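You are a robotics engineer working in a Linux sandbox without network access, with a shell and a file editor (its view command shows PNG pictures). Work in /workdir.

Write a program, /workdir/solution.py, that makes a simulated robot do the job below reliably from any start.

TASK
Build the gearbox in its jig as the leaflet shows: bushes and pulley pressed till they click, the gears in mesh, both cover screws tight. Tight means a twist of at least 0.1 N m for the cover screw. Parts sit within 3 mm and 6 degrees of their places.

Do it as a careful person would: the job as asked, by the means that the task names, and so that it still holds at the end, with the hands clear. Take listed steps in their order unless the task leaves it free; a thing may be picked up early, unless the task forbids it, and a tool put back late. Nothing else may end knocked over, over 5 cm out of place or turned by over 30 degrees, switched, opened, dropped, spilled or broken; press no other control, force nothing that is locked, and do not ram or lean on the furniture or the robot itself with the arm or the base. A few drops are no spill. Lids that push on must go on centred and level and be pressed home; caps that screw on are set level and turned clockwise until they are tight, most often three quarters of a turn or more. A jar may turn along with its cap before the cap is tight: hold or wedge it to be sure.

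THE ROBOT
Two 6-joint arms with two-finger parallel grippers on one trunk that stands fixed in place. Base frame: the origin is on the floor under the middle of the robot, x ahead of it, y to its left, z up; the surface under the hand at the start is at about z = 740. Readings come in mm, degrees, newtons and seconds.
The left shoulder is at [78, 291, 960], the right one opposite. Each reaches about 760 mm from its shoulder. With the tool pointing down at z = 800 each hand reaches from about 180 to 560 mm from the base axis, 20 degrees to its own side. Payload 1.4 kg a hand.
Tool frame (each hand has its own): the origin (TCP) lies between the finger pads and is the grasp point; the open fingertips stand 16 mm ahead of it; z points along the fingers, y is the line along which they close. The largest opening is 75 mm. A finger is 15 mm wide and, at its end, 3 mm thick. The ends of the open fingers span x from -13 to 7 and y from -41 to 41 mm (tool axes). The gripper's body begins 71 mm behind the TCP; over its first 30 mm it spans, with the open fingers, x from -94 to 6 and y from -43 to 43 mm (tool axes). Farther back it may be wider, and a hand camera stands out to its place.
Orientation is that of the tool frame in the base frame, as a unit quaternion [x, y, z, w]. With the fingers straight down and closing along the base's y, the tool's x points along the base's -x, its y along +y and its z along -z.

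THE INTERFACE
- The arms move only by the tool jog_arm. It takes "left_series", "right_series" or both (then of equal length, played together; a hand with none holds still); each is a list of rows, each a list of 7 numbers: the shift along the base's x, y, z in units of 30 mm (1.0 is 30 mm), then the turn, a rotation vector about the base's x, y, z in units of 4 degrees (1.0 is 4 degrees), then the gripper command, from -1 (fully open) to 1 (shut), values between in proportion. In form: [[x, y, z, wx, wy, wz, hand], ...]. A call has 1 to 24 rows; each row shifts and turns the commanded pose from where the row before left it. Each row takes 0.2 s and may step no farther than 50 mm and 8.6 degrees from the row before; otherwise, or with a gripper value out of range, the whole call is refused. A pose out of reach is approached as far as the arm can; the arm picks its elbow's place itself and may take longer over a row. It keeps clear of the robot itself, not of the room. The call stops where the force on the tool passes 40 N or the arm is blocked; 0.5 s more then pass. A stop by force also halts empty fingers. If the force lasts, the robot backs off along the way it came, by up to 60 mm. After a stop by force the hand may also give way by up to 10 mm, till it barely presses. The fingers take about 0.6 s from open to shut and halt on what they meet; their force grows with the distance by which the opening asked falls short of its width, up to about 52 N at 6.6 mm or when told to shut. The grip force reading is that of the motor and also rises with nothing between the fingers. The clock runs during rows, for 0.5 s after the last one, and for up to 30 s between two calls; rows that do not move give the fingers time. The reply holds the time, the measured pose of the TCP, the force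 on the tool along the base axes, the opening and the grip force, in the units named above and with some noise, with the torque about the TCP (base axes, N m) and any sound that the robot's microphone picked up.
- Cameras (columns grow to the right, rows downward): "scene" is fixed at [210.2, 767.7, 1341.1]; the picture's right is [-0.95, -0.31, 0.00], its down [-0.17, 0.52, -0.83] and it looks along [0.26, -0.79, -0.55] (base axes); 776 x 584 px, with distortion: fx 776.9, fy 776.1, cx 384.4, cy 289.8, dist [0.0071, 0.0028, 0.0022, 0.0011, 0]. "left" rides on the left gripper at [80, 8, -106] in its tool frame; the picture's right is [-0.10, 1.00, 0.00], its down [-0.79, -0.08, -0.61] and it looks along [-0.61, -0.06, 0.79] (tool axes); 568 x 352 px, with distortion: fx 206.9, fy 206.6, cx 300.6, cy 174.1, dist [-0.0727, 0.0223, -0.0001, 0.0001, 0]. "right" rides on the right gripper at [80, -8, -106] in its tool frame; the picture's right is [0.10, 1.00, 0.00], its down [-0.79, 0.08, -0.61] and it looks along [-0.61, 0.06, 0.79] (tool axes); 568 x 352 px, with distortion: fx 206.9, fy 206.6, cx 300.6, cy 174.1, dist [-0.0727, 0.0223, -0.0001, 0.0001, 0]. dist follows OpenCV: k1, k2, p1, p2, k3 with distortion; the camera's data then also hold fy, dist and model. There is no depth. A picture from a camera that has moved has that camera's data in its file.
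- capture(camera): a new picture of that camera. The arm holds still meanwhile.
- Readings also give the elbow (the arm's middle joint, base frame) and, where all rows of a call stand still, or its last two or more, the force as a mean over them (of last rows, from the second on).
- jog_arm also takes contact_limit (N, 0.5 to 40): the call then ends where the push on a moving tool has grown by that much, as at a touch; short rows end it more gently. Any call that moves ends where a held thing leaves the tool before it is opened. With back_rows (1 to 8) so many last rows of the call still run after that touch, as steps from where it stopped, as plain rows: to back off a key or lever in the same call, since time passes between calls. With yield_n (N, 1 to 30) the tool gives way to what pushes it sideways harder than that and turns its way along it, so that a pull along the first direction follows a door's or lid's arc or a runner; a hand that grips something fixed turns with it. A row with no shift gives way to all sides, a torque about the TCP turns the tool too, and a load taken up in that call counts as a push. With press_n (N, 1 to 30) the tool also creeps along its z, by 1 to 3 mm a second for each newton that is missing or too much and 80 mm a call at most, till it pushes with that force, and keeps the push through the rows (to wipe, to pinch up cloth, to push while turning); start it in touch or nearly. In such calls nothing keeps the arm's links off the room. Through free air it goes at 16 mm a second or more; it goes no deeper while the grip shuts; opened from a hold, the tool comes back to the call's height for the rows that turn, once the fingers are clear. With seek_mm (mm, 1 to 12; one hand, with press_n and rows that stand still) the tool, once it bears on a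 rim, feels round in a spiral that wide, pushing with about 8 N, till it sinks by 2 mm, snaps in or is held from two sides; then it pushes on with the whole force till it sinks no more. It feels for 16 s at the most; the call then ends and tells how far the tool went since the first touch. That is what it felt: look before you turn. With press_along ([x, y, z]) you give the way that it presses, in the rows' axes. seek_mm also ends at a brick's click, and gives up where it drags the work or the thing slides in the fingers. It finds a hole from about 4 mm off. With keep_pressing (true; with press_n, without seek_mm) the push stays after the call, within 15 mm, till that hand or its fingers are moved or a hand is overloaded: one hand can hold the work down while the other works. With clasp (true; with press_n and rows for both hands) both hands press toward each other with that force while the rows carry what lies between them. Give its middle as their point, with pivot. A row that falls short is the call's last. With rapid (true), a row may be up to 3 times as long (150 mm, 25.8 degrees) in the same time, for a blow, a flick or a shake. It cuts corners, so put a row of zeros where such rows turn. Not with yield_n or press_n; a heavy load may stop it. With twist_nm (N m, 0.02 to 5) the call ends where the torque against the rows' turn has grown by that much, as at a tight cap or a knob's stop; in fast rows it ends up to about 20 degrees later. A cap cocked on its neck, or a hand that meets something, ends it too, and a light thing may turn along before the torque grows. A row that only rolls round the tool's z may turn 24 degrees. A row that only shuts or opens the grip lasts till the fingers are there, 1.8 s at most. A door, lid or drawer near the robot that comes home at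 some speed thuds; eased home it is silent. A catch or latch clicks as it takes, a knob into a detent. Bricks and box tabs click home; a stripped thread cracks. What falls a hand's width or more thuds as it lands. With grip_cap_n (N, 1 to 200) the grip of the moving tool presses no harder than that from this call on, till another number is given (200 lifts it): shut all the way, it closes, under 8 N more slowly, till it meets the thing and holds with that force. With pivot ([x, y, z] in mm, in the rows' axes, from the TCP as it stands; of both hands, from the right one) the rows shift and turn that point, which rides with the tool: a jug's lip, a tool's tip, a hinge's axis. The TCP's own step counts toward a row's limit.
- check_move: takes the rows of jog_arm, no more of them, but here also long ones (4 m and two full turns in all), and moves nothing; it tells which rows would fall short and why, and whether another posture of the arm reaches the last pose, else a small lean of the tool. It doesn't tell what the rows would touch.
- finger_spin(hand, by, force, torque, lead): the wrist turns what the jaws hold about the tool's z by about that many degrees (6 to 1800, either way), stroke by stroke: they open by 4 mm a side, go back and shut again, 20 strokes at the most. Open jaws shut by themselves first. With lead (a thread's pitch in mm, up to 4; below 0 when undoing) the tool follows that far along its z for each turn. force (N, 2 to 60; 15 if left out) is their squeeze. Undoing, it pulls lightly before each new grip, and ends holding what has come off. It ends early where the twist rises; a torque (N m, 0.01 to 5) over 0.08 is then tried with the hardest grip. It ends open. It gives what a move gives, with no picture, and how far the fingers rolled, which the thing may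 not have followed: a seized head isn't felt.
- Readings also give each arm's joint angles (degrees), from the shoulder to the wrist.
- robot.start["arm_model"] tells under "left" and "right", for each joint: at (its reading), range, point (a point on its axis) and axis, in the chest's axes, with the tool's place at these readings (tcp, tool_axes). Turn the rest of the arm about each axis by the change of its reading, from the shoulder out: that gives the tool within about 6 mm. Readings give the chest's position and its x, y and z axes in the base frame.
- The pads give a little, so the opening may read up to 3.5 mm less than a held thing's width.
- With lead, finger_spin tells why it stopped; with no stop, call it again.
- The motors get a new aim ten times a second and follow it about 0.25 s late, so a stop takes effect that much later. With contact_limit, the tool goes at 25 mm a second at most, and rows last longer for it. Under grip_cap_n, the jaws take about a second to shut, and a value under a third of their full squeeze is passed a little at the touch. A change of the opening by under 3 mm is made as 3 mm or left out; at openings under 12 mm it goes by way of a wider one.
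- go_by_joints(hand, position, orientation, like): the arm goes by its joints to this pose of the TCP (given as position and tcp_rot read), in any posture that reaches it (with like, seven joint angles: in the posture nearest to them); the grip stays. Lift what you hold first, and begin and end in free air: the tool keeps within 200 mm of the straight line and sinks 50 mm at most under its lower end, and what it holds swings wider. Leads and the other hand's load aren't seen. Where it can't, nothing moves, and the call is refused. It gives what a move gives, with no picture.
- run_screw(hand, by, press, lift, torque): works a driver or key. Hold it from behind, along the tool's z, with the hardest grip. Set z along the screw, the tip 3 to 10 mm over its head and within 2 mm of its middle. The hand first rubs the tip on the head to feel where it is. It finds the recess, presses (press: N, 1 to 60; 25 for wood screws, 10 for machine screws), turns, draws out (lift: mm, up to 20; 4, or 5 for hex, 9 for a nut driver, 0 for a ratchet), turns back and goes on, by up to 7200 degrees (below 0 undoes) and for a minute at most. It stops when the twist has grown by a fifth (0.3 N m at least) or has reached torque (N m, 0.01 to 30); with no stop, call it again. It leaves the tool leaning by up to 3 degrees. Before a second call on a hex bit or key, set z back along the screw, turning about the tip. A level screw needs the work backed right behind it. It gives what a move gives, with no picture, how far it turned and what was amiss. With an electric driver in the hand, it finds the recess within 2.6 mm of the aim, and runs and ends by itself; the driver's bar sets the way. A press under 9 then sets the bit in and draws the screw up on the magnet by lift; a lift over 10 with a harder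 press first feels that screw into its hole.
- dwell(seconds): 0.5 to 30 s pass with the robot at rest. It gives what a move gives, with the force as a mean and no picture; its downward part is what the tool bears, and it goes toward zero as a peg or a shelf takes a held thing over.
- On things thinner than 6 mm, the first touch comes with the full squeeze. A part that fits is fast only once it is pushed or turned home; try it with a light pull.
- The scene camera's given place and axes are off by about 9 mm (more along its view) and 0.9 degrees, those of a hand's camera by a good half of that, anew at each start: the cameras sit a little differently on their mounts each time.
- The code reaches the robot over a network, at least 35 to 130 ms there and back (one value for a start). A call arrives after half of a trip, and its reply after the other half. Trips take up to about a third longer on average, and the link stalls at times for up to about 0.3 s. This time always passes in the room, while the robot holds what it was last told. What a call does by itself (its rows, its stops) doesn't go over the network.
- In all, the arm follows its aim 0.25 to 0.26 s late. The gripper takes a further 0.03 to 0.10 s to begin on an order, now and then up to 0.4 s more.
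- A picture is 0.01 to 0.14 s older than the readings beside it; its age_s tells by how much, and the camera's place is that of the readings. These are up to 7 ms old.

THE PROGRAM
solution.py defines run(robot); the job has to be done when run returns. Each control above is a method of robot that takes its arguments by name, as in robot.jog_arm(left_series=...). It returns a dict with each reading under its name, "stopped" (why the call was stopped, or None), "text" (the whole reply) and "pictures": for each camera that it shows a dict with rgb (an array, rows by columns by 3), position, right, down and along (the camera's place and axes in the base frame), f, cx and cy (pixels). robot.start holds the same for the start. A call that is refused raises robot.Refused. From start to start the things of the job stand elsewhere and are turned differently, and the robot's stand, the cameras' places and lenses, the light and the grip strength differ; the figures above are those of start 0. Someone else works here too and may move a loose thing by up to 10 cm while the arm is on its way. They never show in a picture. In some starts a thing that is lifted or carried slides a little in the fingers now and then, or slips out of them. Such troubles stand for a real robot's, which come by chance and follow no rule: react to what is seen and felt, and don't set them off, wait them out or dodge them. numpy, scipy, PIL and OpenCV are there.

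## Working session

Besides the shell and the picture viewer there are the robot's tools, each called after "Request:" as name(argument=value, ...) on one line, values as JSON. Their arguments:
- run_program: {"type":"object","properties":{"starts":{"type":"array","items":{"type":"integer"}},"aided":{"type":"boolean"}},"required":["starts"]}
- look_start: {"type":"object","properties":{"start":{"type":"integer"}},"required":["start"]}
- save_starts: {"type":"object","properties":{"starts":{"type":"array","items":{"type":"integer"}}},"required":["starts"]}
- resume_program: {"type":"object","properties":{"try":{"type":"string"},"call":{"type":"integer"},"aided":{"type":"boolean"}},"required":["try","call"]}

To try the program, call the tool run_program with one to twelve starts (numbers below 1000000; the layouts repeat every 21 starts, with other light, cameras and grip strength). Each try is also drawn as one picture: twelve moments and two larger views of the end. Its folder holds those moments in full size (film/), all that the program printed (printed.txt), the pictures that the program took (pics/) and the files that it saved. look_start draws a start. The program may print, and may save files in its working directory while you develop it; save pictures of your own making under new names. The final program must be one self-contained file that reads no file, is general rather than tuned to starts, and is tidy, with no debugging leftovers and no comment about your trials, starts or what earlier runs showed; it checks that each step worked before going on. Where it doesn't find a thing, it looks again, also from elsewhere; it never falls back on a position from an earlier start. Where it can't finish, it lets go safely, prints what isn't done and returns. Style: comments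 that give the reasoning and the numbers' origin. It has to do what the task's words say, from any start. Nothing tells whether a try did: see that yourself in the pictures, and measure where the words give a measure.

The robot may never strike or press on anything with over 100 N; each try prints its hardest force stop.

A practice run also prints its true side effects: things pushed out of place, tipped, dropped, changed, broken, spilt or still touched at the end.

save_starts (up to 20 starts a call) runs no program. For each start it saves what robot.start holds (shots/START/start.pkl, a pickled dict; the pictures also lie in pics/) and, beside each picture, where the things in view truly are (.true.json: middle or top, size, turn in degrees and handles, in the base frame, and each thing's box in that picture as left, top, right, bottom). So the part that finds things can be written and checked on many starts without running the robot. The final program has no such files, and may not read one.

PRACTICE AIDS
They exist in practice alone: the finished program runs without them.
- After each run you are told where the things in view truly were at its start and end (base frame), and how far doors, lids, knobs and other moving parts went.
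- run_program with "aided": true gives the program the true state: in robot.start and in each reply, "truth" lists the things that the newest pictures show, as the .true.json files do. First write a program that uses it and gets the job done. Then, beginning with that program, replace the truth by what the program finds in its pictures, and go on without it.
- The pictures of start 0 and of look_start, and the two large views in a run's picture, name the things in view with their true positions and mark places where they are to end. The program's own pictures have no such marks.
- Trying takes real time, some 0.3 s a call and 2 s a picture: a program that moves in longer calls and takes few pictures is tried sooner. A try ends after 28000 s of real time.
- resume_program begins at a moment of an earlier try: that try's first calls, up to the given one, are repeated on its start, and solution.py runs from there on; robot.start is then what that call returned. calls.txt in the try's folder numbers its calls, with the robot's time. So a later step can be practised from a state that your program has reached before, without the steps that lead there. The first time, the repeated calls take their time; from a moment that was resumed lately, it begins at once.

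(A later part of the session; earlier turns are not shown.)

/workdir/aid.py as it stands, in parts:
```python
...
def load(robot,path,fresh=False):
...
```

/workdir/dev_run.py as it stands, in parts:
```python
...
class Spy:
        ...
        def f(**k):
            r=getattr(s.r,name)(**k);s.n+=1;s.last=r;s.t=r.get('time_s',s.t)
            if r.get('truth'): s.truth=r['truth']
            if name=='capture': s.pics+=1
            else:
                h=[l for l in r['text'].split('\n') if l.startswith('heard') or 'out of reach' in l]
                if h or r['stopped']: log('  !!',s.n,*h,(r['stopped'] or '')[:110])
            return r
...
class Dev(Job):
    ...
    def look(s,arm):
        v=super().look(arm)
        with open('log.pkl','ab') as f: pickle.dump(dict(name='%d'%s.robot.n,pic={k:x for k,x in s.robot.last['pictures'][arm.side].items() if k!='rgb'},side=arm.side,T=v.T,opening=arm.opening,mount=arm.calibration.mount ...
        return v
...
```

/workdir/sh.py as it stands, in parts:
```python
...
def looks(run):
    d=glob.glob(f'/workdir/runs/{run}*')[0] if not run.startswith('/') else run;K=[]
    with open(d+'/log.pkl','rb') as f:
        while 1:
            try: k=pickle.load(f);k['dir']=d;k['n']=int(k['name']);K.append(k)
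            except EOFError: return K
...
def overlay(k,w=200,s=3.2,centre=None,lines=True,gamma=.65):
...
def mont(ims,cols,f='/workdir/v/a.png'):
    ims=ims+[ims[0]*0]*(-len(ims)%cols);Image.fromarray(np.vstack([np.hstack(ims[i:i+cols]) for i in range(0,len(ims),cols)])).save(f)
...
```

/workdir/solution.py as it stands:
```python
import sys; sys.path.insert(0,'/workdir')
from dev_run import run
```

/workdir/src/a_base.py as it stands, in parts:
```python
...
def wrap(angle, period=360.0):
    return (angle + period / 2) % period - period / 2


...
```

```bash
cd /workdir; cut -c1-200 runs/027_start0/log.txt | head -150
```

```text
jig [526.5  12.5 740. ] 574 608 #0 t0 cpu1
look right 314 384 [-16.3 -33.1   4.1   2.2  -0.1   0.6]
fingers 145 149
fingers 57 87
look right 405 431 [-0.3  1.4 -1.4 -0.1  0.4  0.2]
fingers 122 150
look right 581 585 [ 0.6 -0.9 -1.2 -0.3  0.2  0.1]
fingers 57 84
fingers 58 84
fingers 58 84
fingers 144 150
look left 434 475 [ -9.3 -27.4  -1.1  -0.2   3.6   1.9]
fingers 144 155
look left 498 546 [1.  1.5 0.3 0.  0.1 0.2]
fingers 64 109
fingers 143 155
fingers 62 110
fingers 139 155
fingers 58 109
look left 0 657 [0. 0. 0. 0. 0. 0.]
fingers 142 155
fingers 64 109
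candidate case [378.6 128.8 753. ] 1.36 3 [0.8]
candidate cover [542.1 261.6 751. ] 1.25 3 [0.6]
candidate blue gear [ 599.2 -243.7  744. ] 1.26 3 [0.7]
candidate cream gear [402.1  -2.5 744. ] 1.1 3 [0.5]
candidate pulley [571.3 150.3 747. ] 1.54 3 [0.8]
candidate spacer [389.5 -62.5 744.5] 1.62 3 [0.9]
candidate pinion [ 382.5 -239.1  745. ] 1.57 3 [0.6]
candidate pinion [ 522.3 -133.2  745. ] 0.93 3 [0.1]
candidate pinion [325.1 -95.  745. ] 0.71 3 [0.3]
candidate bush [ 521.8 -132.7  747. ] 2.1 3 [0.8]
candidate bush [325.3 -95.5 747. ] 1.63 3 [0.7]
candidate bush [334.3 251.9 747. ] 1.53 3 [0.7]
candidate screw [614.1  10.  743.5] 2.42 3 [0.7 0.5]
candidate screw [678.6 325.5 743.5] 2.12 3 [0.3 0.3]
candidate screw [444.8 104.4 743.5] 1.73 3 [0.5 0.7]
candidate screw [294.2 322.7 743.5] 0.81 3 [0.1 0.2]
found stepped shaft true [380.0, -160.0, 774.0] tilt 0 | est-true [-13.5 -27.5   0. ] lean 0.0
found short shaft true [415.0, -160.0, 767.0] tilt 0 | est-true [-13.5 -27.5   0. ] lean 0.0
found black shaft true [450.0, -160.0, 777.0] tilt 0 | est-true [-13.5 -27.5   0. ] lean 0.0
found case true [391.0, 157.0, 753.0] tilt 0 | est-true [-13.7 -27.6   0. ] lean 0.0
found cover true [556.0, 287.0, 751.0] tilt 0 | est-true [-13.1 -26.9   0.5] lean 0.0
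found blue gear true [612.0, -216.0, 748.0] tilt 0 | est-true [-13.6 -27.2   0.5] lean 0.0
found cream gear true [415.0, 25.0, 753.0] tilt 0 | est-true [-13.8 -27.5  -0. ] lean 0.0
found pulley true [584.0, 177.0, 747.0] tilt 0 | est-true [-13.8 -26.8  -0. ] lean 0.0
found spacer true [403.0, -34.0, 744.0] tilt 0 | est-true [-13.  -27.8   0.5] lean 0.0
found pinion true [394.0, -211.0, 753.0] tilt 0 | est-true [-11.9 -27.6  -0. ] lean 0.0
found bush true [534.0, -105.0, 747.0] tilt 0 | est-true [-13.2 -27.1  -0. ] lean 0.0
found bush true [338.0, -68.0, 747.0] tilt 0 | est-true [-13.3 -27.9   0. ] lean 0.0
found bush true [347.0, 279.0, 747.0] tilt 0 | est-true [-13.5 -27.   -0. ] lean 0.0
found screw true [626.0, 36.0, 744.0] tilt 84 | est-true [-12.  -27.3  -0.3] lean 85.0
found screw true [457.0, 132.0, 744.0] tilt 84 | est-true [-13.7 -27.4  -0.3] lean 85.0
early screw [615.3  -7.8 742.2] False
early screw [615.3  -7.8 742.2] False
===== case l y-93 p25 at[378. 133. 767.] room16.1 least0.7 -> l y-90 p25 at[526.  16. 777.] room16.1 least1.0 #50 t87 cpu35
locate case 0.91 [ 0.3  0.1 -0.  -0.  -0.  -0. ]
locate case 0.9 [-0.3  0.1 -0.  -0.  -0.   0.2]
at grasp [ 1.1  0.2 -0.6 -0.1 -0.2 -0.1]
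opening 58.6 59.0
in hand case 0.83 [-0.3 -0.3  0.1  0.2 -0.1  0.1] 58.6 true [387.0, 158.0, 769.0] tilt 1 | est-true [-13.7 -27.5  -0.2] lean 1.0
in hand case 0.84 [-0.3 -0.1 -0.1 -0.1 -0.1  0.2] 58.6 true [538.0, 41.0, 779.0] tilt 1 | est-true [-13.4 -27.2  -0. ] lean 0.5
in hand case 0.84 [-0.2 -0.3 -0.   0.2 -0.1  0.1] 58.6 true [538.0, 40.0, 771.0] tilt 1 | est-true [-13.2 -27.8   0.1] lean 0.6
hover [-1.  -0.2 -2.8  0.1 -0.1 -0.1]
try 0 [0. 0.] [0.1 0.2 0.3]
down -0.2 [ 1.1 -1.5  0.9]
measure case 0.96 [ 0.4 -0.1 -0.1  0.1  0.4  0.1] true [540.0, 40.0, 763.0] tilt 0 | est-true [-13.  -27.6  -0.1] lean 0.4
===== bush l y-37 p40 at[ 516. -128.  763.] room12.7 least0.4 -> l y-10 p40 at[521.  45. 775.] room6.5 least0.2 #74 t149 cpu37
locate bush 0.81 [-0.1 -0.1 -0.   0.  -0.   0. ]
locate bush 0.84 [-0.1 -0.  -0.   0.   0.   0. ]
at grasp [-0.8 -0.4 -0.  -0.3 -0.  -0.1]
opening 13.3 14.1
in hand bush 0.79 [-0.2 -0.5 -0.   0.   0.1 -0. ] 13.3 true [534.0, -105.0, 764.0] tilt 0 | est-true [-13.6 -27.1  -0.1] lean 0.5
in hand bush 0.84 [-0.9 -0.2 -0.6  0.  -0.1 -0. ] 13.3 true [538.0, 71.0, 778.0] tilt 0 | est-true [-13.7 -27.2   1.2] lean 0.3
in hand bush 0.83 [-0.1 -0.1 -0.   0.  -0.  -0. ] 13.3 true [538.0, 71.0, 767.0] tilt 1 | est-true [-14.1 -27.6   0.5] lean 0.4
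hover [ 0.6  0.3  0.6 -0.1 -0.   0. ]
try 0 [0. 0.] [ 0.  -0.7  4.6]
  pushed [-0.7 -0.7  3.8] [-1.9  1.3  4.2]
  pushed [-2.7 -0.  -0.4] [-1.1  1.3  4.5]
down 0.8 [-0.7  0.2  1.7]
on top [-0.6  0.3 -2.4 -0.  -0.1  0.1] [-0.4  0.4 -0.2]
  !! 108 heard: snap 
press 24 [-0.4  1.6 -4.9 -0.3 -0.3  0.2] [-2.7  0.5  0.8] ['snap']
measure bush 1.0 [ 0.1  0.5 -0.1 -0.1  0.1  0. ] true [540.0, 72.0, 759.0] tilt 0 | est-true [-13.4 -27.5  -0.1] lean 0.1
===== bush l y-58 p25 at[323. -93. 764.] room12.4 least0.2 -> l y-30 p25 at[524.  14. 776.] room6.4 least0.3 #111 t193 cpu39
locate bush 0.78 [-0.1  0.1 -0.   0.  -0.   0. ]
locate bush 0.84 [ 0.1 -0.2 -0.  -0.  -0.   0. ]
at grasp [-0.1 -0.1 -0.7 -0.2 -0.1 -0.1]
opening 13.6 14.1
in hand bush 0.85 [-0.2 -0.3 -0.   0.  -0.  -0. ] 13.6 true [338.0, -69.0, 765.0] tilt 1 | est-true [-14.3 -27.3   0.5] lean 0.2
in hand bush 0.68 [-0.1 -0.4  0.   0.   0.  -0. ] 13.6 true [539.0, 40.0, 781.0] tilt 1 | est-true [-13.7 -27.4  -0.2] lean 0.1
in hand bush 0.77 [-0.1 -0.4 -0.   0.1 -0.  -0. ] 13.6 true [542.0, 39.0, 771.0] tilt 1 | est-true [-13.4 -27.5   0.6] lean 0.6
hover [ 1.  -0.6 -0.  -0.2 -0.3 -0.1]
try 0 [0. 0.] [0.3 0.  4.1]
  pushed [-1.2  0.3  0.9] [ 0.7 -0.8  1.7]
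down 1.5 [-1.3  0.1 -0.1]
on top [-0.7  0.9 -3.1 -0.1  0.1  0.2] [0.1 0.  1.2]
  !! 141 heard: snap 
press 24 [-1.4  0.6 -4.1  0.1  0.2 -0.1] [-5.7  3.2  1.2] ['snap']
measure bush 0.83 [-0.   0.  -0.  -0.2  0.1  0. ] true [540.0, 40.0, 759.0] tilt 0 | est-true [-13.5 -27.5  -0. ] lean 0.2
===== bush l y-7 p25 at[330. 252. 764.] room12.4 least0.5 -> l y-30 p25 at[524. -17. 776.] room6.4 least0.4 #144 t233 cpu40
locate bush 0.82 [ 0.9  0.1 -0.  -0.   0.  -0. ]
locate bush 0.86 [-0.2 -0.1 -0.   0.   0.  -0. ]
at grasp [0.5 1.  0.3 0.1 0.  0.1]
opening 13.6 14.1
in hand bush 0.88 [-0.1 -0.2  0.1  0.  -0.  -0. ] 13.6 true [347.0, 277.0, 767.0] tilt 0 | est-true [-13.1 -27.3   0.6] lean 0.3
in hand bush 0.75 [-0.  -0.5  0.1  0.1  0.  -0. ] 13.6 true [540.0, 10.0, 781.0] tilt 0 | est-true [-13.1 -27.3   0.5] lean 0.2
in hand bush 0.78 [ 0.1 -0.4  0.1  0.  -0.  -0. ] 13.6 true [540.0, 10.0, 768.0] tilt 0 | est-true [-13.5 -27.3   0.1] lean 0.2
hover [-0.3  0.   0.4 -0.1  0.2  0.1]
try 0 [0. 0.] [ 0.3 -0.3  4.4]
  pushed [-1.  -0.   1.5] [ 3.3 -1.8  1.3]
down 1.5 [ 0.8 -0.6  0.5]
on top [ 0.5 -0.4 -2.2 -0.2 -0.2 -0.1] [ 1.6 -1.8  1.2]
  !! 171 heard: snap 
press 24 [-0.6  0.6 -3.8  0.1  0.2 -0.1] [-4.4  3.2  0.7] ['snap']
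measure bush 0.72 [-0.2 -0.3  0.3  0.1  0.1 -0. ] true [540.0, 8.0, 759.0] tilt 0 | est-true [-13.7 -27.3   0.3] lean 0.1
===== stepped shaft l y-59 p30 at[ 364. -184.  792.] room15.1 least0.3 -> l y-30 p30 at[523.  46. 800.] room16.6 least0.2 #174 t270 cpu42
at grasp [ 0.7 -0.   0.6 -0.  -0.1  0.1]
opening 6.5 8.0
in hand stepped shaft 0.67 [-0.9 -0.2  0.   0.1 -0.5 -0. ] 6.5 true [381.0, -162.0, 798.0] tilt 0 | est-true [-14.  -27.2   0.9] lean 0.5
in hand stepped shaft 0.74 [-0.6 -0.2  0.   0.2 -0.3 -0.1] 6.5 true [539.0, 69.0, 815.0] tilt 0 | est-true [-13.3 -27.4   0.7] lean 0.4
in hand stepped shaft 0.74 [-0.6 -0.4 -0.1  0.2 -0.2 -0.1] 6.5 true [538.0, 72.0, 800.0] tilt 0 | est-true [-13.5 -27.6   0.1] lean 0.0
hover [ 0.3  0.7  0.1  0.1 -0.  -0. ]
try 0 [0. 0.] [ 0.4 -0.5 13.2]
  pushed [-0.6  0.6  6.5] [0.2 0.4 0.4]
down 0.1 [-1.6  0.6  1.3]
measure stepped shaft 0.76 [ 0.4  0.7 -0.1  0.4 -0.3  0. ] true [540.0, 72.0, 782.0] tilt 0 | est-true [-13.2 -27.6  -0.1] lean 0.5
===== short shaft l y-50 p35 at[ 398. -184.  790.] room12.5 least0.3 -> l y-30 p35 at[522.  15. 798.] room7.8 least0.2 #199 t300 cpu43
at grasp [ 0.1 -1.2  0.  -0.2 -0.1  0.1]
opening 6.5 8.0
in hand short shaft 0.87 [-0.7 -0.3  0.4  0.1 -0.6 -0.1] 6.5 true [416.0, -161.0, 791.0] tilt 0 | est-true [-13.4 -28.1  -0.1] lean 0.7
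in hand short shaft 0.82 [-0.7 -0.2  0.3  0.  -0.5 -0. ] 6.5 true [543.0, 38.0, 808.0] tilt 0 | est-true [-13.2 -27.4   0.4] lean 0.5
in hand short shaft 0.88 [-0.6 -0.4  0.2  0.1 -0.4 -0.1] 6.5 true [540.0, 40.0, 793.0] tilt 0 | est-true [-13.3 -27.5  -0.3] lean 0.1
hover [-0.2  0.  -0.7  0.1  0.1  0. ]
try 0 [0. 0.] [ 0.1 -0.6 10.5]
down -0.0 [-0.7  0.7  2. ]
measure short shaft 0.77 [-0.  -0.1  0.3 -0.2  0.1 -0. ] true [540.0, 40.0, 775.0] tilt 0 | est-true [-13.5 -27.5   0.3] lean 0.2
===== black shaft r y20 p35 at[ 432. -189.  794.] room21.6 least0.2 -> r y30 p35 at[522. -22. 802.] room14.1 least0.3 #217 t325 cpu45
at grasp [ 0.6 -0.8  0.2  0.1 -0.2 -0.3]
opening 6.8 8.0
in hand black shaft 0.75 [-0.9  0.5 -0.1 -0.1 -0.4  0.1] 6.8 true [451.0, -159.0, 802.0] tilt 1 | est-true [-13.2 -27.6   0.6] lean 0.5
in hand black shaft 0.79 [ 0.2  0.4  0.1 -0.  -0.   0. ] 6.8 true [541.0, 7.0, 815.0] tilt 0 | est-true [-13.5 -28.    0.4] lean 0.3
in hand black shaft 0.52 [ 0.2  0.4  0.2 -0.  -0.1  0. ] 6.8 true [541.0, 8.0, 802.0] tilt 0 | est-true [-13.4 -28.1  -0.3] lean 0.2
slid? 0.46 [-2.1  0.3  0.8 -0.1 -7.9  0.1]
hover [-0.9 -0.2 -0.9 -0.3  0.1  0.3]
try 0 [0. 0.] [ 1.9  0.9 13.6]
  pushed [ 1.6  0.6 12.9] [ 0.5 -0.7  4.2]
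  pushed [ 1.4  0.3 12.6] [0.1 0.1 5.2]
try 1 [0. 0.] [ 0.3  0.1 12.5]
  pushed [-1.4 -1.1  4.8] [ 0.2  0.7 -0.4]
```

```bash
cd /workdir; cut -c1-200 runs/027_start0/log.txt | tail -n +151
```

```text
down -0.4 [1.9 0.4 0.4]
measure black shaft 0.9 [-0.  -0.   0.5 -0.  -0.   0. ] true [540.0, 8.0, 785.0] tilt 0 | est-true [-13.5 -27.    0.5] lean 0.0
===== cream gear l y-39 p25 at[399.  -0. 768.] room17.1 least0.2 -> l y-10 p25 at[523.  13. 794.] room5.9 least0.4 #250 t368 cpu47
locate cream gear 0.72 [ 0.3  0.   0.  -0.  -0.   0. ]
locate cream gear 0.73 [ 0.1  0.1 -0.   0.  -0.   0. ]
at grasp [-0.2  0.3  0.1 -0.  -0.2 -0. ]
opening 19.8 20.5
in hand cream gear 0.65 [ 0.  -0.2 -0.3  0.   0.  -0. ] 19.8 true [415.0, 24.0, 773.0] tilt 0 | est-true [-14.1 -27.4  -0.1] lean 0.2
in hand cream gear 0.65 [-0.  -0.2 -0.3  0.1  0.1 -0. ] 19.8 true [541.0, 39.0, 819.0] tilt 0 | est-true [-14.3 -27.3   0.2] lean 0.1
in hand cream gear 0.7 [-0.  -0.3 -0.4  0.1  0.1 -0. ] 19.8 true [538.0, 40.0, 810.0] tilt 0 | est-true [-13.7 -27.    0.6] lean 0.4
hover [-0.8  1.1 -1.7 -0.   0.1  0.1]
try 0 [0. 0.] [ 2.9 -2.  32.8]
  pushed [ 2.2 -1.7 32. ] [-0.2  0.9  3.2]
  pushed [ 2.  -1.9 31.4] [ 0.2 -1.3  6. ]
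try 1 [0. 0.] [ 3.1 -0.9 33. ]
  pushed [ 2.9 -0.7 32.1] [-1.7  1.2  2.6]
  pushed [ 2.8 -1.1 31.5] [-0.5  0.1  6.7]
try 2 [1.2 0. ] [ 1.2  0.3 28.4]
down 0.1 [ 0.8 -0.3  2.1]
measure cream gear 0.73 [ 0.   0.3  0.5  0.  -0.3 -0. ] true [540.0, 40.0, 779.0] tilt 0 | est-true [-13.5 -27.3   0.5] lean 0.3
===== pinion l y-56 p45 at[ 378. -233.  767.] room10.6 least0.2 -> l y-19 p45 at[520.  46. 793.] room5.9 least0.2 #285 t416 cpu49
locate pinion 0.83 [-1.1 -0.4 -0.  -0.   0.  -0. ]
locate pinion 0.84 [-0.2  0.3  0.  -0.  -0.   0. ]
at grasp [ 0.3 -0.1  0.1 -0.1 -0.   0. ]
opening 12.7 13.5
in hand pinion 0.81 [-0.7 -0.2 -0.5  0.   0.1 -0. ] 12.7 true [394.0, -213.0, 772.0] tilt 1 | est-true [-13.4 -26.7   0.9] lean 0.4
in hand pinion 0.77 [-0.6 -0.2 -0.2  0.   0.1 -0. ] 12.7 true [538.0, 71.0, 835.0] tilt 0 | est-true [-13.2 -26.9  -0.1] lean 0.4
in hand pinion 0.83 [-0.6 -0.2 -0.2  0.  -0.  -0. ] 12.7 true [539.0, 71.0, 830.0] tilt 0 | est-true [-13.5 -27.7  -0.2] lean 0.1
hover [ 0.1 -0.4  0.  -0.1 -0.  -0.2]
try 0 [0. 0.] [-1.3  0.1 41.6]
mesh 0 3.2 [-0.1 -0.1  0.7]
down -0.0 [-0.2  1.1  1. ]
measure pinion 0.78 [ 0.1  0.2  0.7  0.2 -0.1 -0. ] true [539.0, 72.0, 779.0] tilt 0 | est-true [-12.4 -27.8   0.7] lean 0.3
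===== spacer l y-49 p30 at[387. -59. 758.] room7.2 least0.2 -> l y-10 p30 at[522. -18. 792.] room5.8 least0.4 #309 t449 cpu51
locate spacer 0.84 [-1.5 -0.1 -0.  -0.   0.  -0. ]
locate spacer 0.92 [ 0.2  0.   0.  -0.   0.  -0. ]
at grasp [-0.5 -0.6 -0.2 -0.2 -0.2  0.1]
opening 12.4 14.0
in hand spacer 0.87 [-0.1 -0.2 -0.   0.   0.1 -0. ] 12.4 true [402.0, -34.0, 763.0] tilt 0 | est-true [-14.7 -27.1   0.4] lean 0.3
in hand spacer 0.78 [-0.2 -0.2 -0.   0.   0.1 -0. ] 12.4 true [539.0, 8.0, 834.0] tilt 0 | est-true [-13.2 -27.7   0. ] lean 0.3
in hand spacer 0.8 [-0.1 -0.2 -0.   0.   0.1 -0. ] 12.4 true [541.0, 7.0, 826.0] tilt 0 | est-true [-13.9 -27.3   0.2] lean 0.2
hover [ 0.2 -0.4  0.6 -0.  -0.1  0. ]
try 0 [0. 0.] [ 0.1 -0.3 41.7]
  pushed [-2.4  1.4 34.5] [-0.6  0.6  0.8]
down 1.9 [ 3.5 -2.4 -1. ]
measure spacer 0.77 [-0.  -0.1  0.3 -0.   0.1 -0. ] true [540.0, 8.0, 771.0] tilt 0 | est-true [-13.5 -27.1  -0.2] lean 0.1
===== blue gear r y-12 p35 at[ 593. -242.  765.] room7.9 least0.3 -> r y20 p35 at[522. -21. 800.] room6.6 least0.4 #332 t478 cpu53
locate blue gear 0.73 [ 0.3 -0.8  0.  -0.  -0.  -0. ]
locate blue gear 0.73 [ 0.2 -0.1  0.  -0.  -0.  -0. ]
at grasp [ 0.1 -0.6 -0.  -0.1 -0.   0. ]
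opening 16.4 16.2
in hand blue gear 0.82 [ 0.4  0.2 -0.8  0.  -0.4 -0. ] 16.4 true [610.0, -216.0, 765.0] tilt 1 | est-true [-13.4 -28.3   0.1] lean 0.3
in hand blue gear 0.8 [ 0.5  0.1 -0.7  0.  -0.3 -0. ] 16.4 true [541.0, 8.0, 832.0] tilt 1 | est-true [-13.2 -28.3   0.8] lean 0.5
in hand blue gear 0.73 [ 0.5  0.1 -0.7  0.  -0.3 -0. ] 16.4 true [539.0, 7.0, 826.0] tilt 1 | est-true [-13.  -27.9   0.8] lean 0.5
hover [-0.2  0.5  0.   0.1  0.1 -0.1]
try 0 [0. 0.] [-0.1 -0.2 39.7]
mesh 0 16.8 [-0.9 -0.5  0.1]
mesh 1 10.6 [-1.4 -1.4 -0.7]
down 0.7 [0.7 0.6 0.9]
measure blue gear 0.67 [ 0.2 -0.2  0.3 -0.1  0.  -0. ] true [540.0, 8.0, 784.0] tilt 0 | est-true [-13.3 -27.2  -0.2] lean 0.1
===== cover l y39 p30 at[540. 257. 762.] room11.2 least0.4 -> l y-90 p30 at[526.  17. 798.] room11.2 least1.0 #359 t519 cpu55
look left 0 0 [0. 0. 0. 0. 0. 0.]
locate cover 0.87 [-0.3 -0.6 -0.   0.   0.   0.3]
look left 0 0 [0. 0. 0. 0. 0. 0.]
locate cover 0.74 [ 0.1 -0.1  0.   0.  -0.  -0. ]
at grasp [-0.3 -0.8  0.1 -0.   0.1 -0. ]
opening 58.6 59.0
look left 0 0 [0. 0. 0. 0. 0. 0.]
look left 0 0 [0. 0. 0. 0. 0. 0.]
in hand cover 0.85 [-0.7 -0.3  0.1 -0.1  0.2  0.1] 58.6 true [557.0, 287.0, 771.0] tilt 0 | est-true [-13.2 -27.3   0.7] lean 0.1
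in hand cover 0.9 [-0.6 -0.4  0.1  0.1 -0.  -0.1] 58.6 true [540.0, 40.0, 824.0] tilt 1 | est-true [-13.3 -27.8  -0.3] lean 0.7
in hand cover 0.91 [-0.6 -0.3  0.1  0.  -0.  -0.1] 58.6 true [539.0, 40.0, 812.0] tilt 0 | est-true [-13.5 -26.8  -0.5] lean 0.1
hover [-1.4  1.4 -0.   0.3  0.3 -0.1]
try 0 [0. 0.] [ 4.4 -1.3 23.4]
  pushed [ 3.5 -1.7 22.9] [ 1.9 -0.4  3. ]
  pushed [ 1.7 -0.8 22.5] [ 3.4 -1.2  3.3]
try 1 [0. 0.] [ 1.2 -0.5 18.6]
down -0.0 [-0.6  0.   2.6]
measure cover 0.79 [ 0.6 -0.3 -0.5 -0.3  0.5 -0.1] true [541.0, 40.0, 787.0] tilt 0 | est-true [-13.8 -27.7   0. ] lean 0.6
===== screw l y-23 p20 at[455. 100. 758.] room6.2 least0.2 -> l y-30 p20 at[329. -52. 758.] room6.2 least0.2 #389 t562 cpu63
locate screw 0.0 [6.  1.5 0.  0.  0.  0. ]
LOST the screw is no longer where it was #391 t571 cpu63
truth true [600.0, 156.0, 744.0] tilt 84 | est-true [-156.7  -51.4   -0.3] lean 85.0
candidate screw [288.  215.5 743.5] 1.2 1 [0.3 0.3]
candidate screw [580.  124.4 743.5] 1.06 2 [0.6 0.6]
found again screw [428.1 111.3 740. ] true [600.0, 156.0, 744.0] tilt 84 | est-true [-14.7 -28.4  -0.3] lean 85.0
===== screw l y29 p20 at[570. 119. 759.] room1.8 least0.8 -> l y-60 p20 at[314. -35. 759.] room7.5 least0.2 #398 t580 cpu95
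locate screw 0.42 [ 3.5  3.4  0.   0.  -0.   5.3]
look left 0 35 [0. 0. 0. 0. 0. 0.]
locate screw 0.37 [ 0.  -0.1 -0.  -0.  -0.  -0.1]
at grasp [-0.4  0.5 -2.1  0.  -0.   0. ]
opening 0.0 9.6
LOST the fingers did not close on the screw #408 t621 cpu96
look left 0 10 [0. 0. 0. 0. 0. 0.]
truth true [609.0, 121.0, 744.0] tilt 84 | est-true [-19.4   8.6  -0.3] lean 85.0
candidate screw [599.9  92.2 743.5] 1.84 2 [0.5 0.7]
found again screw [603.3 139.  740. ] true [609.0, 121.0, 744.0] tilt 84 | est-true [-13.6 -28.3  -0.3] lean 85.0
===== screw l y-13 p25 at[607.  90. 758.] room6.3 least0.9 -> l y-59 p25 at[371. -85. 758.] room6.3 least0.2 #415 t633 cpu103
look left 164 189 [-1.6  0.6 -0.1 -0.   0.   0. ]
locate screw 0.62 [ 1.1 -0.5  0.  -0.  -0.   0.3]
look left 0 214 [0. 0. 0. 0. 0. 0.]
locate screw 0.38 [ 0.1  0.   0.  -0.  -0.   0.2]
at grasp [ 0.9 -0.6  0.3  0.1 -0.1 -0.2]
opening 9.3 9.6
look left 206 240 [-1.4 -0.5 -0.  -0.   0.1 -0. ]
look left 172 221 [-1.5  0.1 -0.4  0.   0.1 -0. ]
in hand screw 0.47 [-0.2 -0.  -0.2  0.   0.   0. ] 9.3 true [607.0, 121.0, 764.0] tilt 85 | est-true [-13.  -28.   -0.8] lean 85.5
slid? 0.37 [ 3.   0.2 -7.4  0.  16.1  0.1]
in hand screw 0.54 [-0.3  0.  -0.2  0.   0.   0. ] 9.3 true [378.0, -48.0, 760.0] tilt 84 | est-true [-13.5 -28.7  -0.4] lean 84.7
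slid? 0.63 [ 1.4  0.4 -6.3  0.1  4.   0.1]
in hand screw 0.45 [-0.2  0.1 -0.1  0.  -0.1  0.1] 9.3 true [378.0, -48.0, 749.0] tilt 84 | est-true [-13.3 -27.9  -0.5] lean 84.9
slid? 0.45 [ 1.5  0.4 -6.2  0.1  3.9  0.2]
hover [-0.3  0.8 -0.9  0.   0.3  0.1]
===== screw r y-59 p-30 at[373. -89. 757.] room5.9 least0.8 -> r y39 p55 at[517.  70. 820.] room10.4 least0.2 #432 t660 cpu104
locate screw 0.83 [-0.2  1.4 -0.  -0.  -0.  -1.4]
locate screw 0.81 [ 0.1 -0.4  0.   0.   0.   0.1]
at grasp [-1.1 -0.4 -1.8 -0.2  0.3 -0. ]
opening 9.3 9.6
in hand screw 0.74 [ 0.4 -0.5  0.6  0.2 -0.1 -0.1] 9.3 true [375.0, -47.0, 758.0] tilt 84 | est-true [-13.5 -27.   -0.1] lean 85.0
in hand screw 0.39 [-0.  -0.4  0.1  0.1 -0.  -0.1] 9.3 true [541.0, 102.0, 822.0] tilt 3 | est-true [-12.6 -26.7  -0.1] lean 0.2
slid? 0.55 [ 1.2 -0.4  6.3  0.1 -0.2 -0.1]
in hand screw 0.48 [ 0.1 -0.3  0.1  0.1  0.  -0.1] 9.3 true [536.0, 100.0, 820.0] tilt 3 | est-true [ -9.1 -25.   -4.4] lean 0.4
slid? 0.5 [-4.  -0.1  6.2  0.  -0.  -0. ]
hover [-0.4  0.3 -0.2  0.1 -0.   0.1]
try 0 [0. 0.] [-0.3 -0.5  8.3]
down 6.9 [-1.5 -2.5  2. ]
measure screw 0.41 [ 0.  -0.   0.1  0.   0.1  0. ] true [540.0, 105.0, 792.0] tilt 0 | est-true [-13.5 -27.5  -6.2] lean 0.1
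strokes 3.75 left 25 [ 34.5 -85.5] #459 t698 cpu106
measure screw 0.8 [-0.1  0.1  0.2 -0.5 -0.3  0. ] true [540.0, 105.0, 792.0] tilt 0 | est-true [-13.7 -27.2   0.1] lean 0.5
stroke 0 0.1 [-1.3  0.9 -1.2] 9.3 9.3 done 120 proud 5.9 [-0.   0.1  0.1] [-4.2  1.2 -0.2]
stroke 1 0.1 [ 1.7 -0.5  1.4] 9.3 9.0 done 120 proud 5.5 [0.  0.  0.1] [-4.3  1.3  0.6]
stroke 2 0.1 [-1.3  0.1 -2.5] 9.6 9.3 done 120 proud 5.2 [0. 0. 0.] [1.2 0.4 0. ]
measure screw 0.68 [-0.1  0.2  0.2 -0.5 -0.4 -0. ] true [540.0, 105.0, 791.0] tilt 0 | est-true [-13.7 -27.1   0.1] lean 0.7
stroke 3 0.1 [ 0.2 -0.8  0.5] 9.3 9.3 done 120 proud 4.9 [-0.   0.1  0.1] [-5.7  2.   0.2]
stroke 4 0.1 [0.3 0.1 1.1] 9.3 9.3 done 120 proud 4.5 [ 0.   0.1 -0. ] [ 3.8 -1.4 -0.4]
stroke 5 0.1 [-0.2  0.8  2. ] 9.0 9.0 done 120 proud 4.2 [ 0.  -0.1  0.1] [-6.2  2.1 -0.3]
measure screw 0.58 [-0.1  0.1  0.5 -0.3 -0.2 -0. ] true [540.0, 105.0, 790.0] tilt 0 | est-true [-13.6 -27.3   0.4] lean 0.4
stroke 6 0.1 [-0.2  0.5  0.4] 9.3 9.3 done 120 proud 3.9 [0. 0. 0.] [2.3 0.2 2. ]
stroke 7 0.1 [ 2.1 -0.2  0.9] 9.3 9.0 done 120 proud 3.5 [ 0.   0.1 -0. ] [-2.   0.   1.5]
stroke 8 0.1 [-0.9 -0.  -1.9] 9.6 9.6 done 120 proud 3.2 [0.1 0.1 0.1] [ 4.  -1.1  1.2]
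measure screw 0.62 [-0.   0.1 -0.2 -0.1 -0.1 -0. ] true [540.0, 105.0, 789.0] tilt 0 | est-true [-13.5 -27.4  -0.3] lean 0.1
stroke 9 0.1 [ 1.3 -0.1  2.2] 9.3 9.3 done 119 proud 2.9 [0.  0.1 0.1] [-5.2  1.5  0.1]
stroke 10 0.1 [-1.2  0.4 -1.4] 9.6 9.3 done 119 proud 2.5 [0.  0.1 0. ] [-2.7  0.6  0.3]
stroke 11 0.1 [ 0.1 -0.4 -0.6] 9.6 9.6 done 120 proud 2.2 [0. 0. 0.] [-3.2  1.7  0.2]
measure screw 0.68 [ 0.  -0.   0.3  0.2  0.1  0. ] true [540.0, 105.0, 788.0] tilt 0 | est-true [-13.5 -27.6   0.2] lean 0.2
stroke 12 0.1 [-0.6 -0.4 -0.6] 9.6 9.6 done 119 proud 1.9 [-0.   0.1  0.1] [-4.3  1.6 -0.7]
stroke 13 0.1 [ 0.5 -0.2 -0.9] 9.6 9.3 done 120 proud 1.5 [-0.  -0.1 -0. ] [-6.4  0.7 -0.7]
stroke 14 0.1 [-0.7 -0.  -0.6] 9.3 9.3 done 120 proud 1.2 [0.1 0.1 0.1] [ 4.9 -2.   2.2]
measure screw 0.53 [-0.   0.  -0.1  0.1 -0.   0. ] true [540.0, 105.0, 787.0] tilt 0 | est-true [-13.5 -27.5  -0.3] lean 0.1
stroke 15 0.1 [-0.6  0.1 -0. ] 9.3 9.3 done 120 proud 0.9 [0.  0.1 0. ] [-1.5  0.9 -0.7]
measure screw 0.53 [-0.   0.1  0.1  0.1  0.   0. ] true [540.0, 105.0, 787.0] tilt 0 | est-true [-13.5 -27.5  -0.4] lean 0.1
stroke 16 0.1 [-0.5  0.7 -0.6] 9.0 9.3 done 119 proud 0.5 [0.1 0.  0.1] [3.2 1.1 1.6]
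measure screw 0.57 [ 0.  -0.   0.4  0.1  0.1  0. ] true [540.0, 105.0, 786.0] tilt 0 | est-true [-13.5 -27.6   0.6] lean 0.2
stroke 17 0.1 [ 0.6  0.6 -0.8] 9.3 9.0 done 120 proud 0.2 [-0.  -0.   0.1] [1.6 0.5 0. ]
measure screw 0.47 [0.  0.  0.5 0.1 0.  0. ] true [540.0, 105.0, 786.0] tilt 0 | est-true [-13.5 -27.5   0.4] lean 0.1
stroke 18 0.1 [-0.5  1.2 -0.5] 9.3 9.0 done 120 proud 0.0 [ 0.  -0.1  0.1] [-3.   0.8  0.3]
measure screw 0.41 [ 0.1 -0.1  0.2  0.3  0.1  0. ] true [540.0, 105.0, 786.0] tilt 0 | est-true [-13.4 -27.7  -0.2] lean 0.3
stroke 19 0.1 [-0.3 -0.  -0.8] 9.0 9.0 done 120 proud 0.0 [0.1 0.  0.1] [ 0.6 -0.7  0.9]
measure screw 0.63 [-0.   0.1  1.1 -0.2 -0.2 -0. ] true [540.0, 105.0, 786.0] tilt 0 | est-true [-13.6 -27.3   0.8] lean 0.3
stroke 20 0.1 [ 0.4  0.5 -0.3] 9.3 9.0 done 120 proud 0.0 [0.  0.  0.1] [-5.2  0.3 -0.5]
measure screw 0.57 [-0.1  0.1  1.1 -0.2 -0.2 -0. ] true [540.0, 105.0, 786.0] tilt 0 | est-true [-13.6 -27.3   0.7] lean 0.3
stroke 21 0.1 [ 0.8  0.2 -0.2] 9.0 9.0 done 119 proud 0.0 [-0.  -0.1  0.1] [-5.1  1.4  0.2]
measure screw 0.51 [ 0.  -0.   0.7  0.1  0.   0. ] true [540.0, 105.0, 786.0] tilt 0 | est-true [-13.5 -27.5   0.4] lean 0.1
stroke 22 0.1 [-1.2  0.6 -0.6] 9.0 9.0 done 119 proud 0.0 [ 0.  -0.   0.1] [-0.3  0.8  0.2]
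measure screw 0.53 [-0.   0.1  0.9  0.  -0.   0. ] true [540.0, 105.0, 786.0] tilt 0 | est-true [-13.5 -27.4   0.5] lean 0.0
stroke 23 0.1 [-0.7  0.7 -0.4] 9.3 9.0 done 119 proud 0.0 [0.  0.1 0.1] [ 1.2  0.1 -0.3]
measure screw 0.68 [-0.   0.1  0.6 -0.  -0.1  0. ] true [540.0, 105.0, 786.0] tilt 0 | est-true [-13.5 -27.4   0.2] lean 0.1
stroke 24 0.1 [-1.   0.  -0.8] 9.0 9.0 done 119 proud 0.0 [ 0.  -0.1  0.2] [-5.8  2.4  0.8]
measure screw 0.68 [ 0.  -0.   1.   0.2  0.1  0. ] true [540.0, 105.0, 786.0] tilt 0 | est-true [-13.5 -27.6   0.6] lean 0.2
stroke 25 0.1 [-0.4  0.3 -0.6] 9.3 9.0 done 119 proud 0.0 [ 0.1 -0.   0.1] [-4.   1.  -1.4]
measure screw 0.47 [ 0.1 -0.1 -0.8  0.3  0.1  0. ] true [540.0, 105.0, 786.0] tilt 0 | est-true [-13.4 -27.7  -1.2] lean 0.3
stroke 26 0.1 [-0.3  1.  -0.5] 9.3 9.0 done 119 proud 0.0 [ 0.  -0.1  0.2] [-5.   1.7  1.2]
measure screw 0.57 [-0.   0.   0.9  0.  -0.1  0. ] true [540.0, 105.0, 786.0] tilt 0 | est-true [-13.5 -27.5   0.5] lean 0.1
stroke 27 0.1 [-0.6  0.8 -0.5] 9.3 9.0 done 119 proud 0.0 [ 0.  -0.1  0.1] [-3.9  0.7  0. ]
measure screw 0.61 [-0.   0.  -0.5 -0.1 -0.2 -0. ] true [540.0, 105.0, 786.0] tilt 0 | est-true [-13.6 -27.4  -0.8] lean 0.2
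END calls 724 pics 151 t 1223.9 cpu 124.92
```

View /workdir/runs/027_start0/film.png

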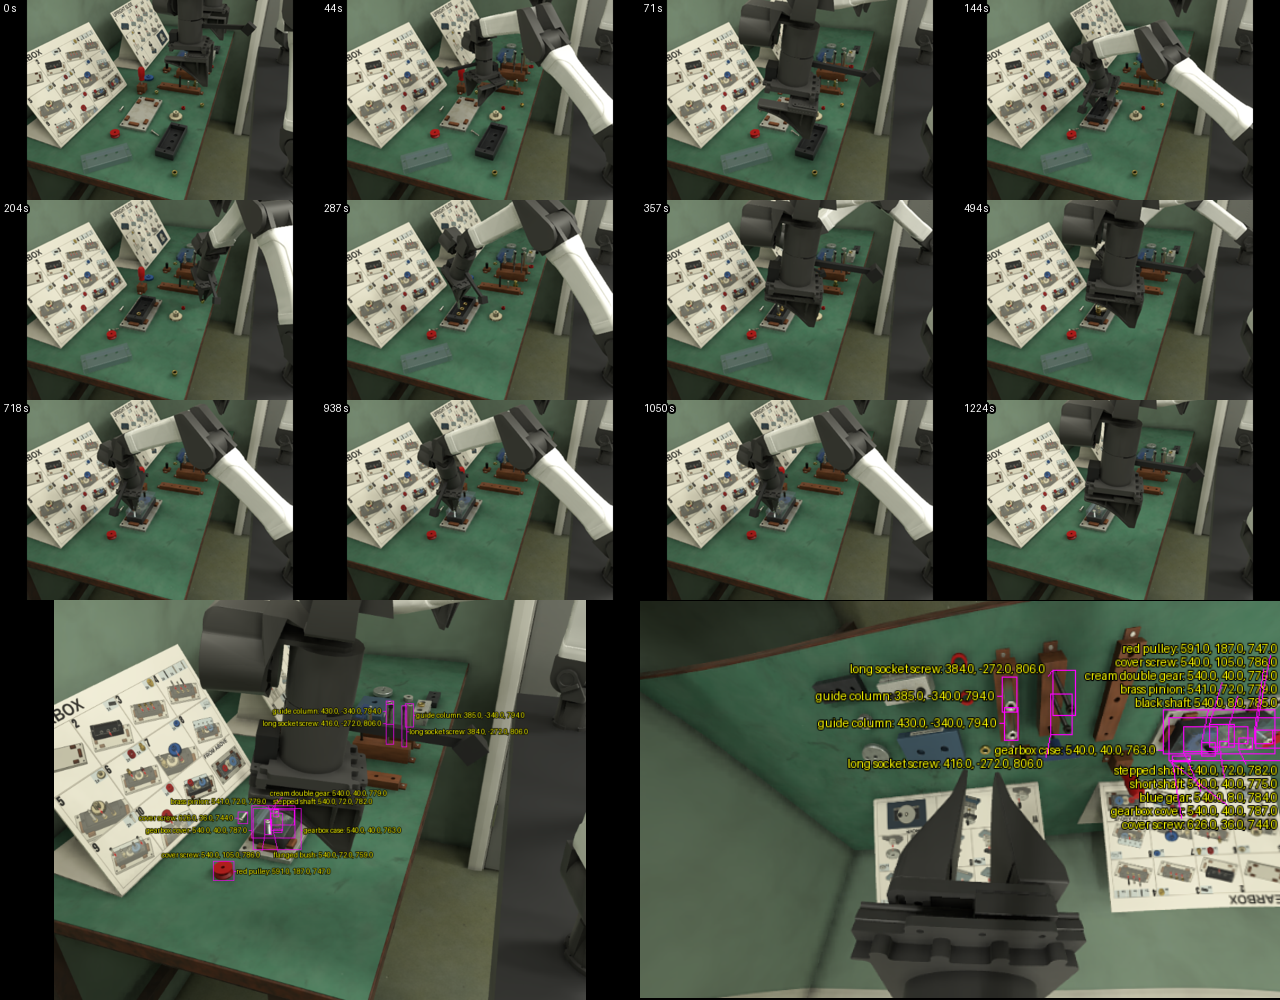

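```bash
cd /workdir; ls -l --time-style=full-iso runs/027_start0/{solution.py,log.txt,film.png} | cut -c30-; python - <<'E'
from sh import *
K=looks('027')
last=None
for k in K:
    if k['n']>440:
        ts=[t for t in k['truth'] if t['name']=='cover screw' and abs(t['centre'][1]-105)<5]
        if ts:
            t=ts[0];print(k['n'],t['centre'],t['yaw'],None if last is None else wrap(t['yaw']-last));last=t['yaw']
print(t)
print([t for t in K[-1]['truth'] if 'cover' in t['name'] or 'case' in t['name']])
E
python sh.py 027 459,620,700,724 90 0 2
```

```text
900 1970-01-01 00:00:00.000000000 +0000 runs/027_start0/film.png
937 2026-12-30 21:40:43.804271938 +0000 runs/027_start0/log.txt
 66 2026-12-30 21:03:08.529809378 +0000 runs/027_start0/solution.py
448 [541.0, 102.0, 822.0] 110.0 None
459 [540.0, 105.0, 792.0] 104.0 -6.0
462 [540.0, 105.0, 792.0] 104.0 0.0
488 [540.0, 105.0, 791.0] 108.0 4.0
513 [540.0, 105.0, 790.0] 120.0 12.0
539 [540.0, 105.0, 789.0] 125.0 5.0
565 [540.0, 105.0, 788.0] 127.0 2.0
592 [540.0, 105.0, 787.0] 130.0 3.0
601 [540.0, 105.0, 787.0] 10.0 -120.0
610 [540.0, 105.0, 786.0] -86.0 -96.0
621 [540.0, 105.0, 786.0] -90.0 -4.0
630 [540.0, 105.0, 786.0] -91.0 -1.0
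640 [540.0, 105.0, 786.0] -92.0 -1.0
650 [540.0, 105.0, 786.0] -93.0 -1.0
659 [540.0, 105.0, 786.0] -93.0 0.0
670 [540.0, 105.0, 786.0] -94.0 -1.0
681 [540.0, 105.0, 786.0] -94.0 0.0
692 [540.0, 105.0, 786.0] -95.0 -1.0
702 [540.0, 105.0, 786.0] -96.0 -1.0
711 [540.0, 105.0, 786.0] -96.0 0.0
723 [540.0, 105.0, 786.0] -97.0 -1.0
{'name': 'cover screw', 'centre': [540.0, 105.0, 786.0], 'size': [11.0, 11.0, 33.0], 'yaw': -97.0, 'tilt': 0, 'foot_top_z': [770.0, 803.0]}
[{'name': 'gearbox case', 'centre': [540.0, 40.0, 763.0], 'size': [144.0, 59.0, 26.0], 'yaw': -90.0, 'tilt': 0, 'foot_top_z': [750.0, 776.0]}, {'name': 'gearbox cover', 'centre': [540.0, 40.0, 787.0], 'size': [144.0, 59.0, 23.0], 'yaw': -91.0, 'tilt': 0, 'foot_top_z': [776.0, 799.0]}, {'name': 'cover screw', 'centre': [540.0, 105.0, 786.0], 'size': [11.0, 11.0, 33.0], 'yaw': -97.0, 'tilt': 0, 'foot_top_z': [770.0, 803.0]}, {'name': 'cover screw', 'centre': [626.0, 36.0, 744.0], 'size': [11.0, 11.0, 33.0], 'yaw': -154.0, 'tilt': 84, 'foot_top_z': [736.0, 752.0]}]Traceback (most recent call last):
  File "/workdir/sh.py", line 28, in <module>
    mont([overlay(min(K,key=lambda k:abs(k['n']-n)),w,1300/cols/w,lines=len(sys.argv)<5 or sys.argv[4]=='1') for n in eval('['+sys.argv[2]+']')],cols)
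          ~~~~~~~^^^^^^^^^^^^^^^^^^^^^^^^^^^^^^^^^^^^^^^^^^^^^^^^^^^^^^^^^^^^^^^^^^^^^^^^^^^^^^^^^^^^^^^^^^^
  File "/workdir/sh.py", line 15, in overlay
    v=mk(k);parts=[Part(n,T) for n,T in k['parts']];fx=list(fixtures(k['jig'][:2]).values())
  File "/workdir/sh.py", line 12, in mk
    p=dict(k['pic']);p['rgb']=np.array(Image.open(f"{k['dir']}/pics/{k['n']:03d}_{k['side']}.png").convert('RGB'));v=View(p,k['side']);v.T=k['T'].copy()
                                       ~~~~~~~~~~^^^^^^^^^^^^^^^^^^^^^^^^^^^^^^^^^^^^^^^^^^^^^^^^^
    fp = builtins.open(filename, "rb")
FileNotFoundError: [Errno 2] No such file or directory: '/workdir/runs/027_start0/pics/459_right.png'
```

View /workdir/v/a.png

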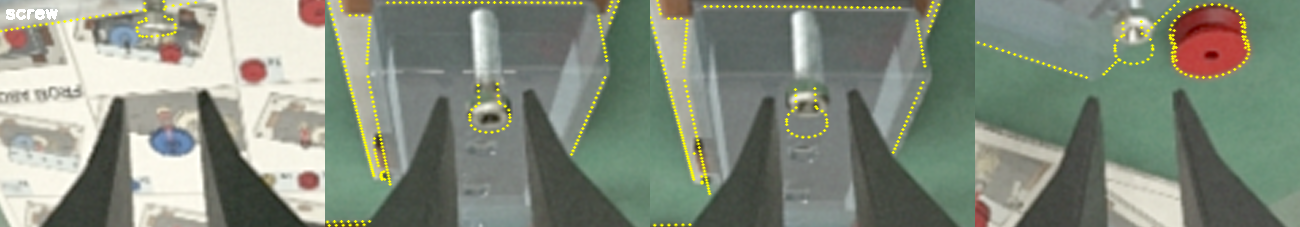

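```bash
cd /workdir; ls runs/027_start0/pics | grep png | tr '\n' ' '; sed -n 598,622p runs/027_start0/calls.txt; python - <<'E'
import pickle
r=pickle.load(open('shots/0/start.pkl','rb'));print(r['text'][:1500])
E
```

```text
000_left.png 000_right.png 000_scene.png 004_right.png 006_right.png 008_right.png 011_right.png 013_right.png 015_right.png 018_right.png 022_left.png 024_left.png 026_left.png 029_left.png 032_left.png 034_left.png 037_left.png 039_left.png 041_left.png 044_left.png 046_left.png 049_left.png 054_right.png 057_right.png 059_right.png 062_right.png 067_left.png 070_left.png 073_left.png 075_left.png 078_left.png 080_left.png 090_left.png 093_left.png 095_left.png 100_left.png 103_left.png 105_left.png 107_left.png 122_left.png 132_left.png 134_left.png 136_left.png 140_left.png 143_left.png 145_left.png 147_left.png 160_left.png 168_left.png 170_left.png 172_left.png 175_left.png 178_left.png 180_left.png 182_left.png 192_left.png 201_left.png 203_left.png 205_left.png 210_left.png 212_left.png 215_left.png 217_left.png 227_left.png 230_left.png 232_left.png 235_left.png 237_left.png 239_left.png 241_left.png 247_left.png 250_right.png 252_right.png 258_right.png 260_right.png 262_right.png 264_right.png 282_right.png 286_left.png 288_left.png 291_left.png 293_left.png 295_left.png 297_left.png 319_left.png 322_left.png 324_left.png 328_left.png 330_left.png 332_left.png 334_left.png 345_left.png 347_left.png 349_left.png 352_left.png 354_left.png 356_left.png 358_left.png 369_left.png 372_right.png 374_right.png 379_right.png 381_right.png 383_right.png 385_right.png 397_right.png 401_left.png 403_left.png 407_left.png 409_left.png 411_left.png 413_left.png 429_left.png 431_left.png 434_left.png 436_left.png 438_left.png 441_left.png 443_left.png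 452_left.png 454_left.png 456_left.png 458_left.png 460_left.png 464_left.png 466_left.png 468_left.png 470_left.png 477_right.png 479_right.png 486_right.png 489_right.png 491_right.png 493_right.png 502_right.png 505_left.png 533_left.png 559_left.png 586_left.png 613_left.png 641_left.png 650_left.png 660_left.png 671_left.png 680_left.png 691_left.png 701_left.png 710_left.png 722_left.png 733_left.png 744_left.png 755_left.png 764_left.png 776_left.png 598 975.7 s jog_arm
599 977.3 s jog_arm
600 981.2 s jog_arm
601 981.3 s capture
602 983.0 s jog_arm
603 983.9 s jog_arm
604 985.1 s jog_arm
605 986.8 s jog_arm
606 992.4 s jog_arm
607 993.7 s jog_arm
608 995.3 s jog_arm
609 999.2 s jog_arm
610 999.3 s capture
611 1001.0 s jog_arm
612 1001.7 s jog_arm
613 1002.5 s jog_arm
614 1003.4 s jog_arm
615 1004.6 s jog_arm
616 1006.3 s jog_arm
617 1012.3 s jog_arm
618 1013.7 s jog_arm
619 1015.2 s jog_arm
620 1019.2 s jog_arm
621 1019.2 s capture
622 1020.9 s jog_arm
time_s: 0.0
left_position: [295.1, 159.2, 1012.4]
left_tcp_rot: [0.001, 1.0, 0.0, 0.004]
left_force: [0.8, 0.2, 0.1]
left_ft_torque: [0.02, -0.04, 0.03]
left_opening: 75.0
left_grasp_force: 0.0
left_joint angles: [26.9, 8.9, 0.0, 87.5, 83.2, 90.2, 26.8]
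left_elbow: [114.1, 273.0, 1221.1]
right_position: [299.2, -147.8, 1011.9]
right_tcp_rot: [0.0, 1.0, 0.003, 0.0]
right_force: [0.5, -0.2, 0.3]
right_ft_torque: [0.0, 0.02, 0.0]
right_opening: 75.0
right_grasp_force: 0.0
right_joint angles: [28.0, 11.1, 0.0, 85.1, 83.6, 89.6, 28.1]
right_elbow: [122.1, -267.0, 1219.1]
chest position: [0.1, -0.0, 960.0]
chest axes: [[1.0, 0.0, 0.0], [0.0, 1.0, 0.0], [0.0, 0.0, 1.0]]
```

```bash
cd /workdir; python - <<'E'
s=open('sh.py').read()
s=s.replace("""k['n']=int(k['name']);K.append(k)""","""k['n']=int(k['name']);k['file']=F[k.get('count',len(K)+1)-1];K.append(k)""")
s=s.replace("""K=[]
""","""K=[]
    F=sorted([f for f in glob.glob(d+'/pics/*.png') if '/000_' not in f],key=lambda f:int(f.split('/')[-1].split('_')[0]))+[None]*3
""",1)
s=s.replace("""Image.open(f"{k['dir']}/pics/{k['n']:03d}_{k['side']}.png")""","Image.open(k['file'])")
open('sh.py','w').write(s)
s=open('dev_run.py').read()
s=s.replace("dict(name='%d'%s.robot.n,","dict(name='%d'%s.robot.n,count=s.robot.pics,")
open('dev_run.py','w').write(s)
E
python - <<'E'
from sh import *
K=looks('027');print([k['n'] for k in K if 385<k['n']<470])
ims=[]
for n in (396,398,400,402,417,419):
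    k=min(K,key=lambda k:abs(k['n']-n));t=min([t for t in k['truth'] if t['name']=='cover screw'],key=lambda t:-t['centre'][1])
    ims.append(overlay(k,120,3.6,np.array(t['centre'])+[-13.5,-27.5,0]))
mont(ims,3)
E
```

```text
[389, 391, 394, 396, 398, 400, 402, 411, 413, 415, 417, 419, 422, 424, 426, 428, 435, 437, 444, 446, 448, 450, 459, 462]
```

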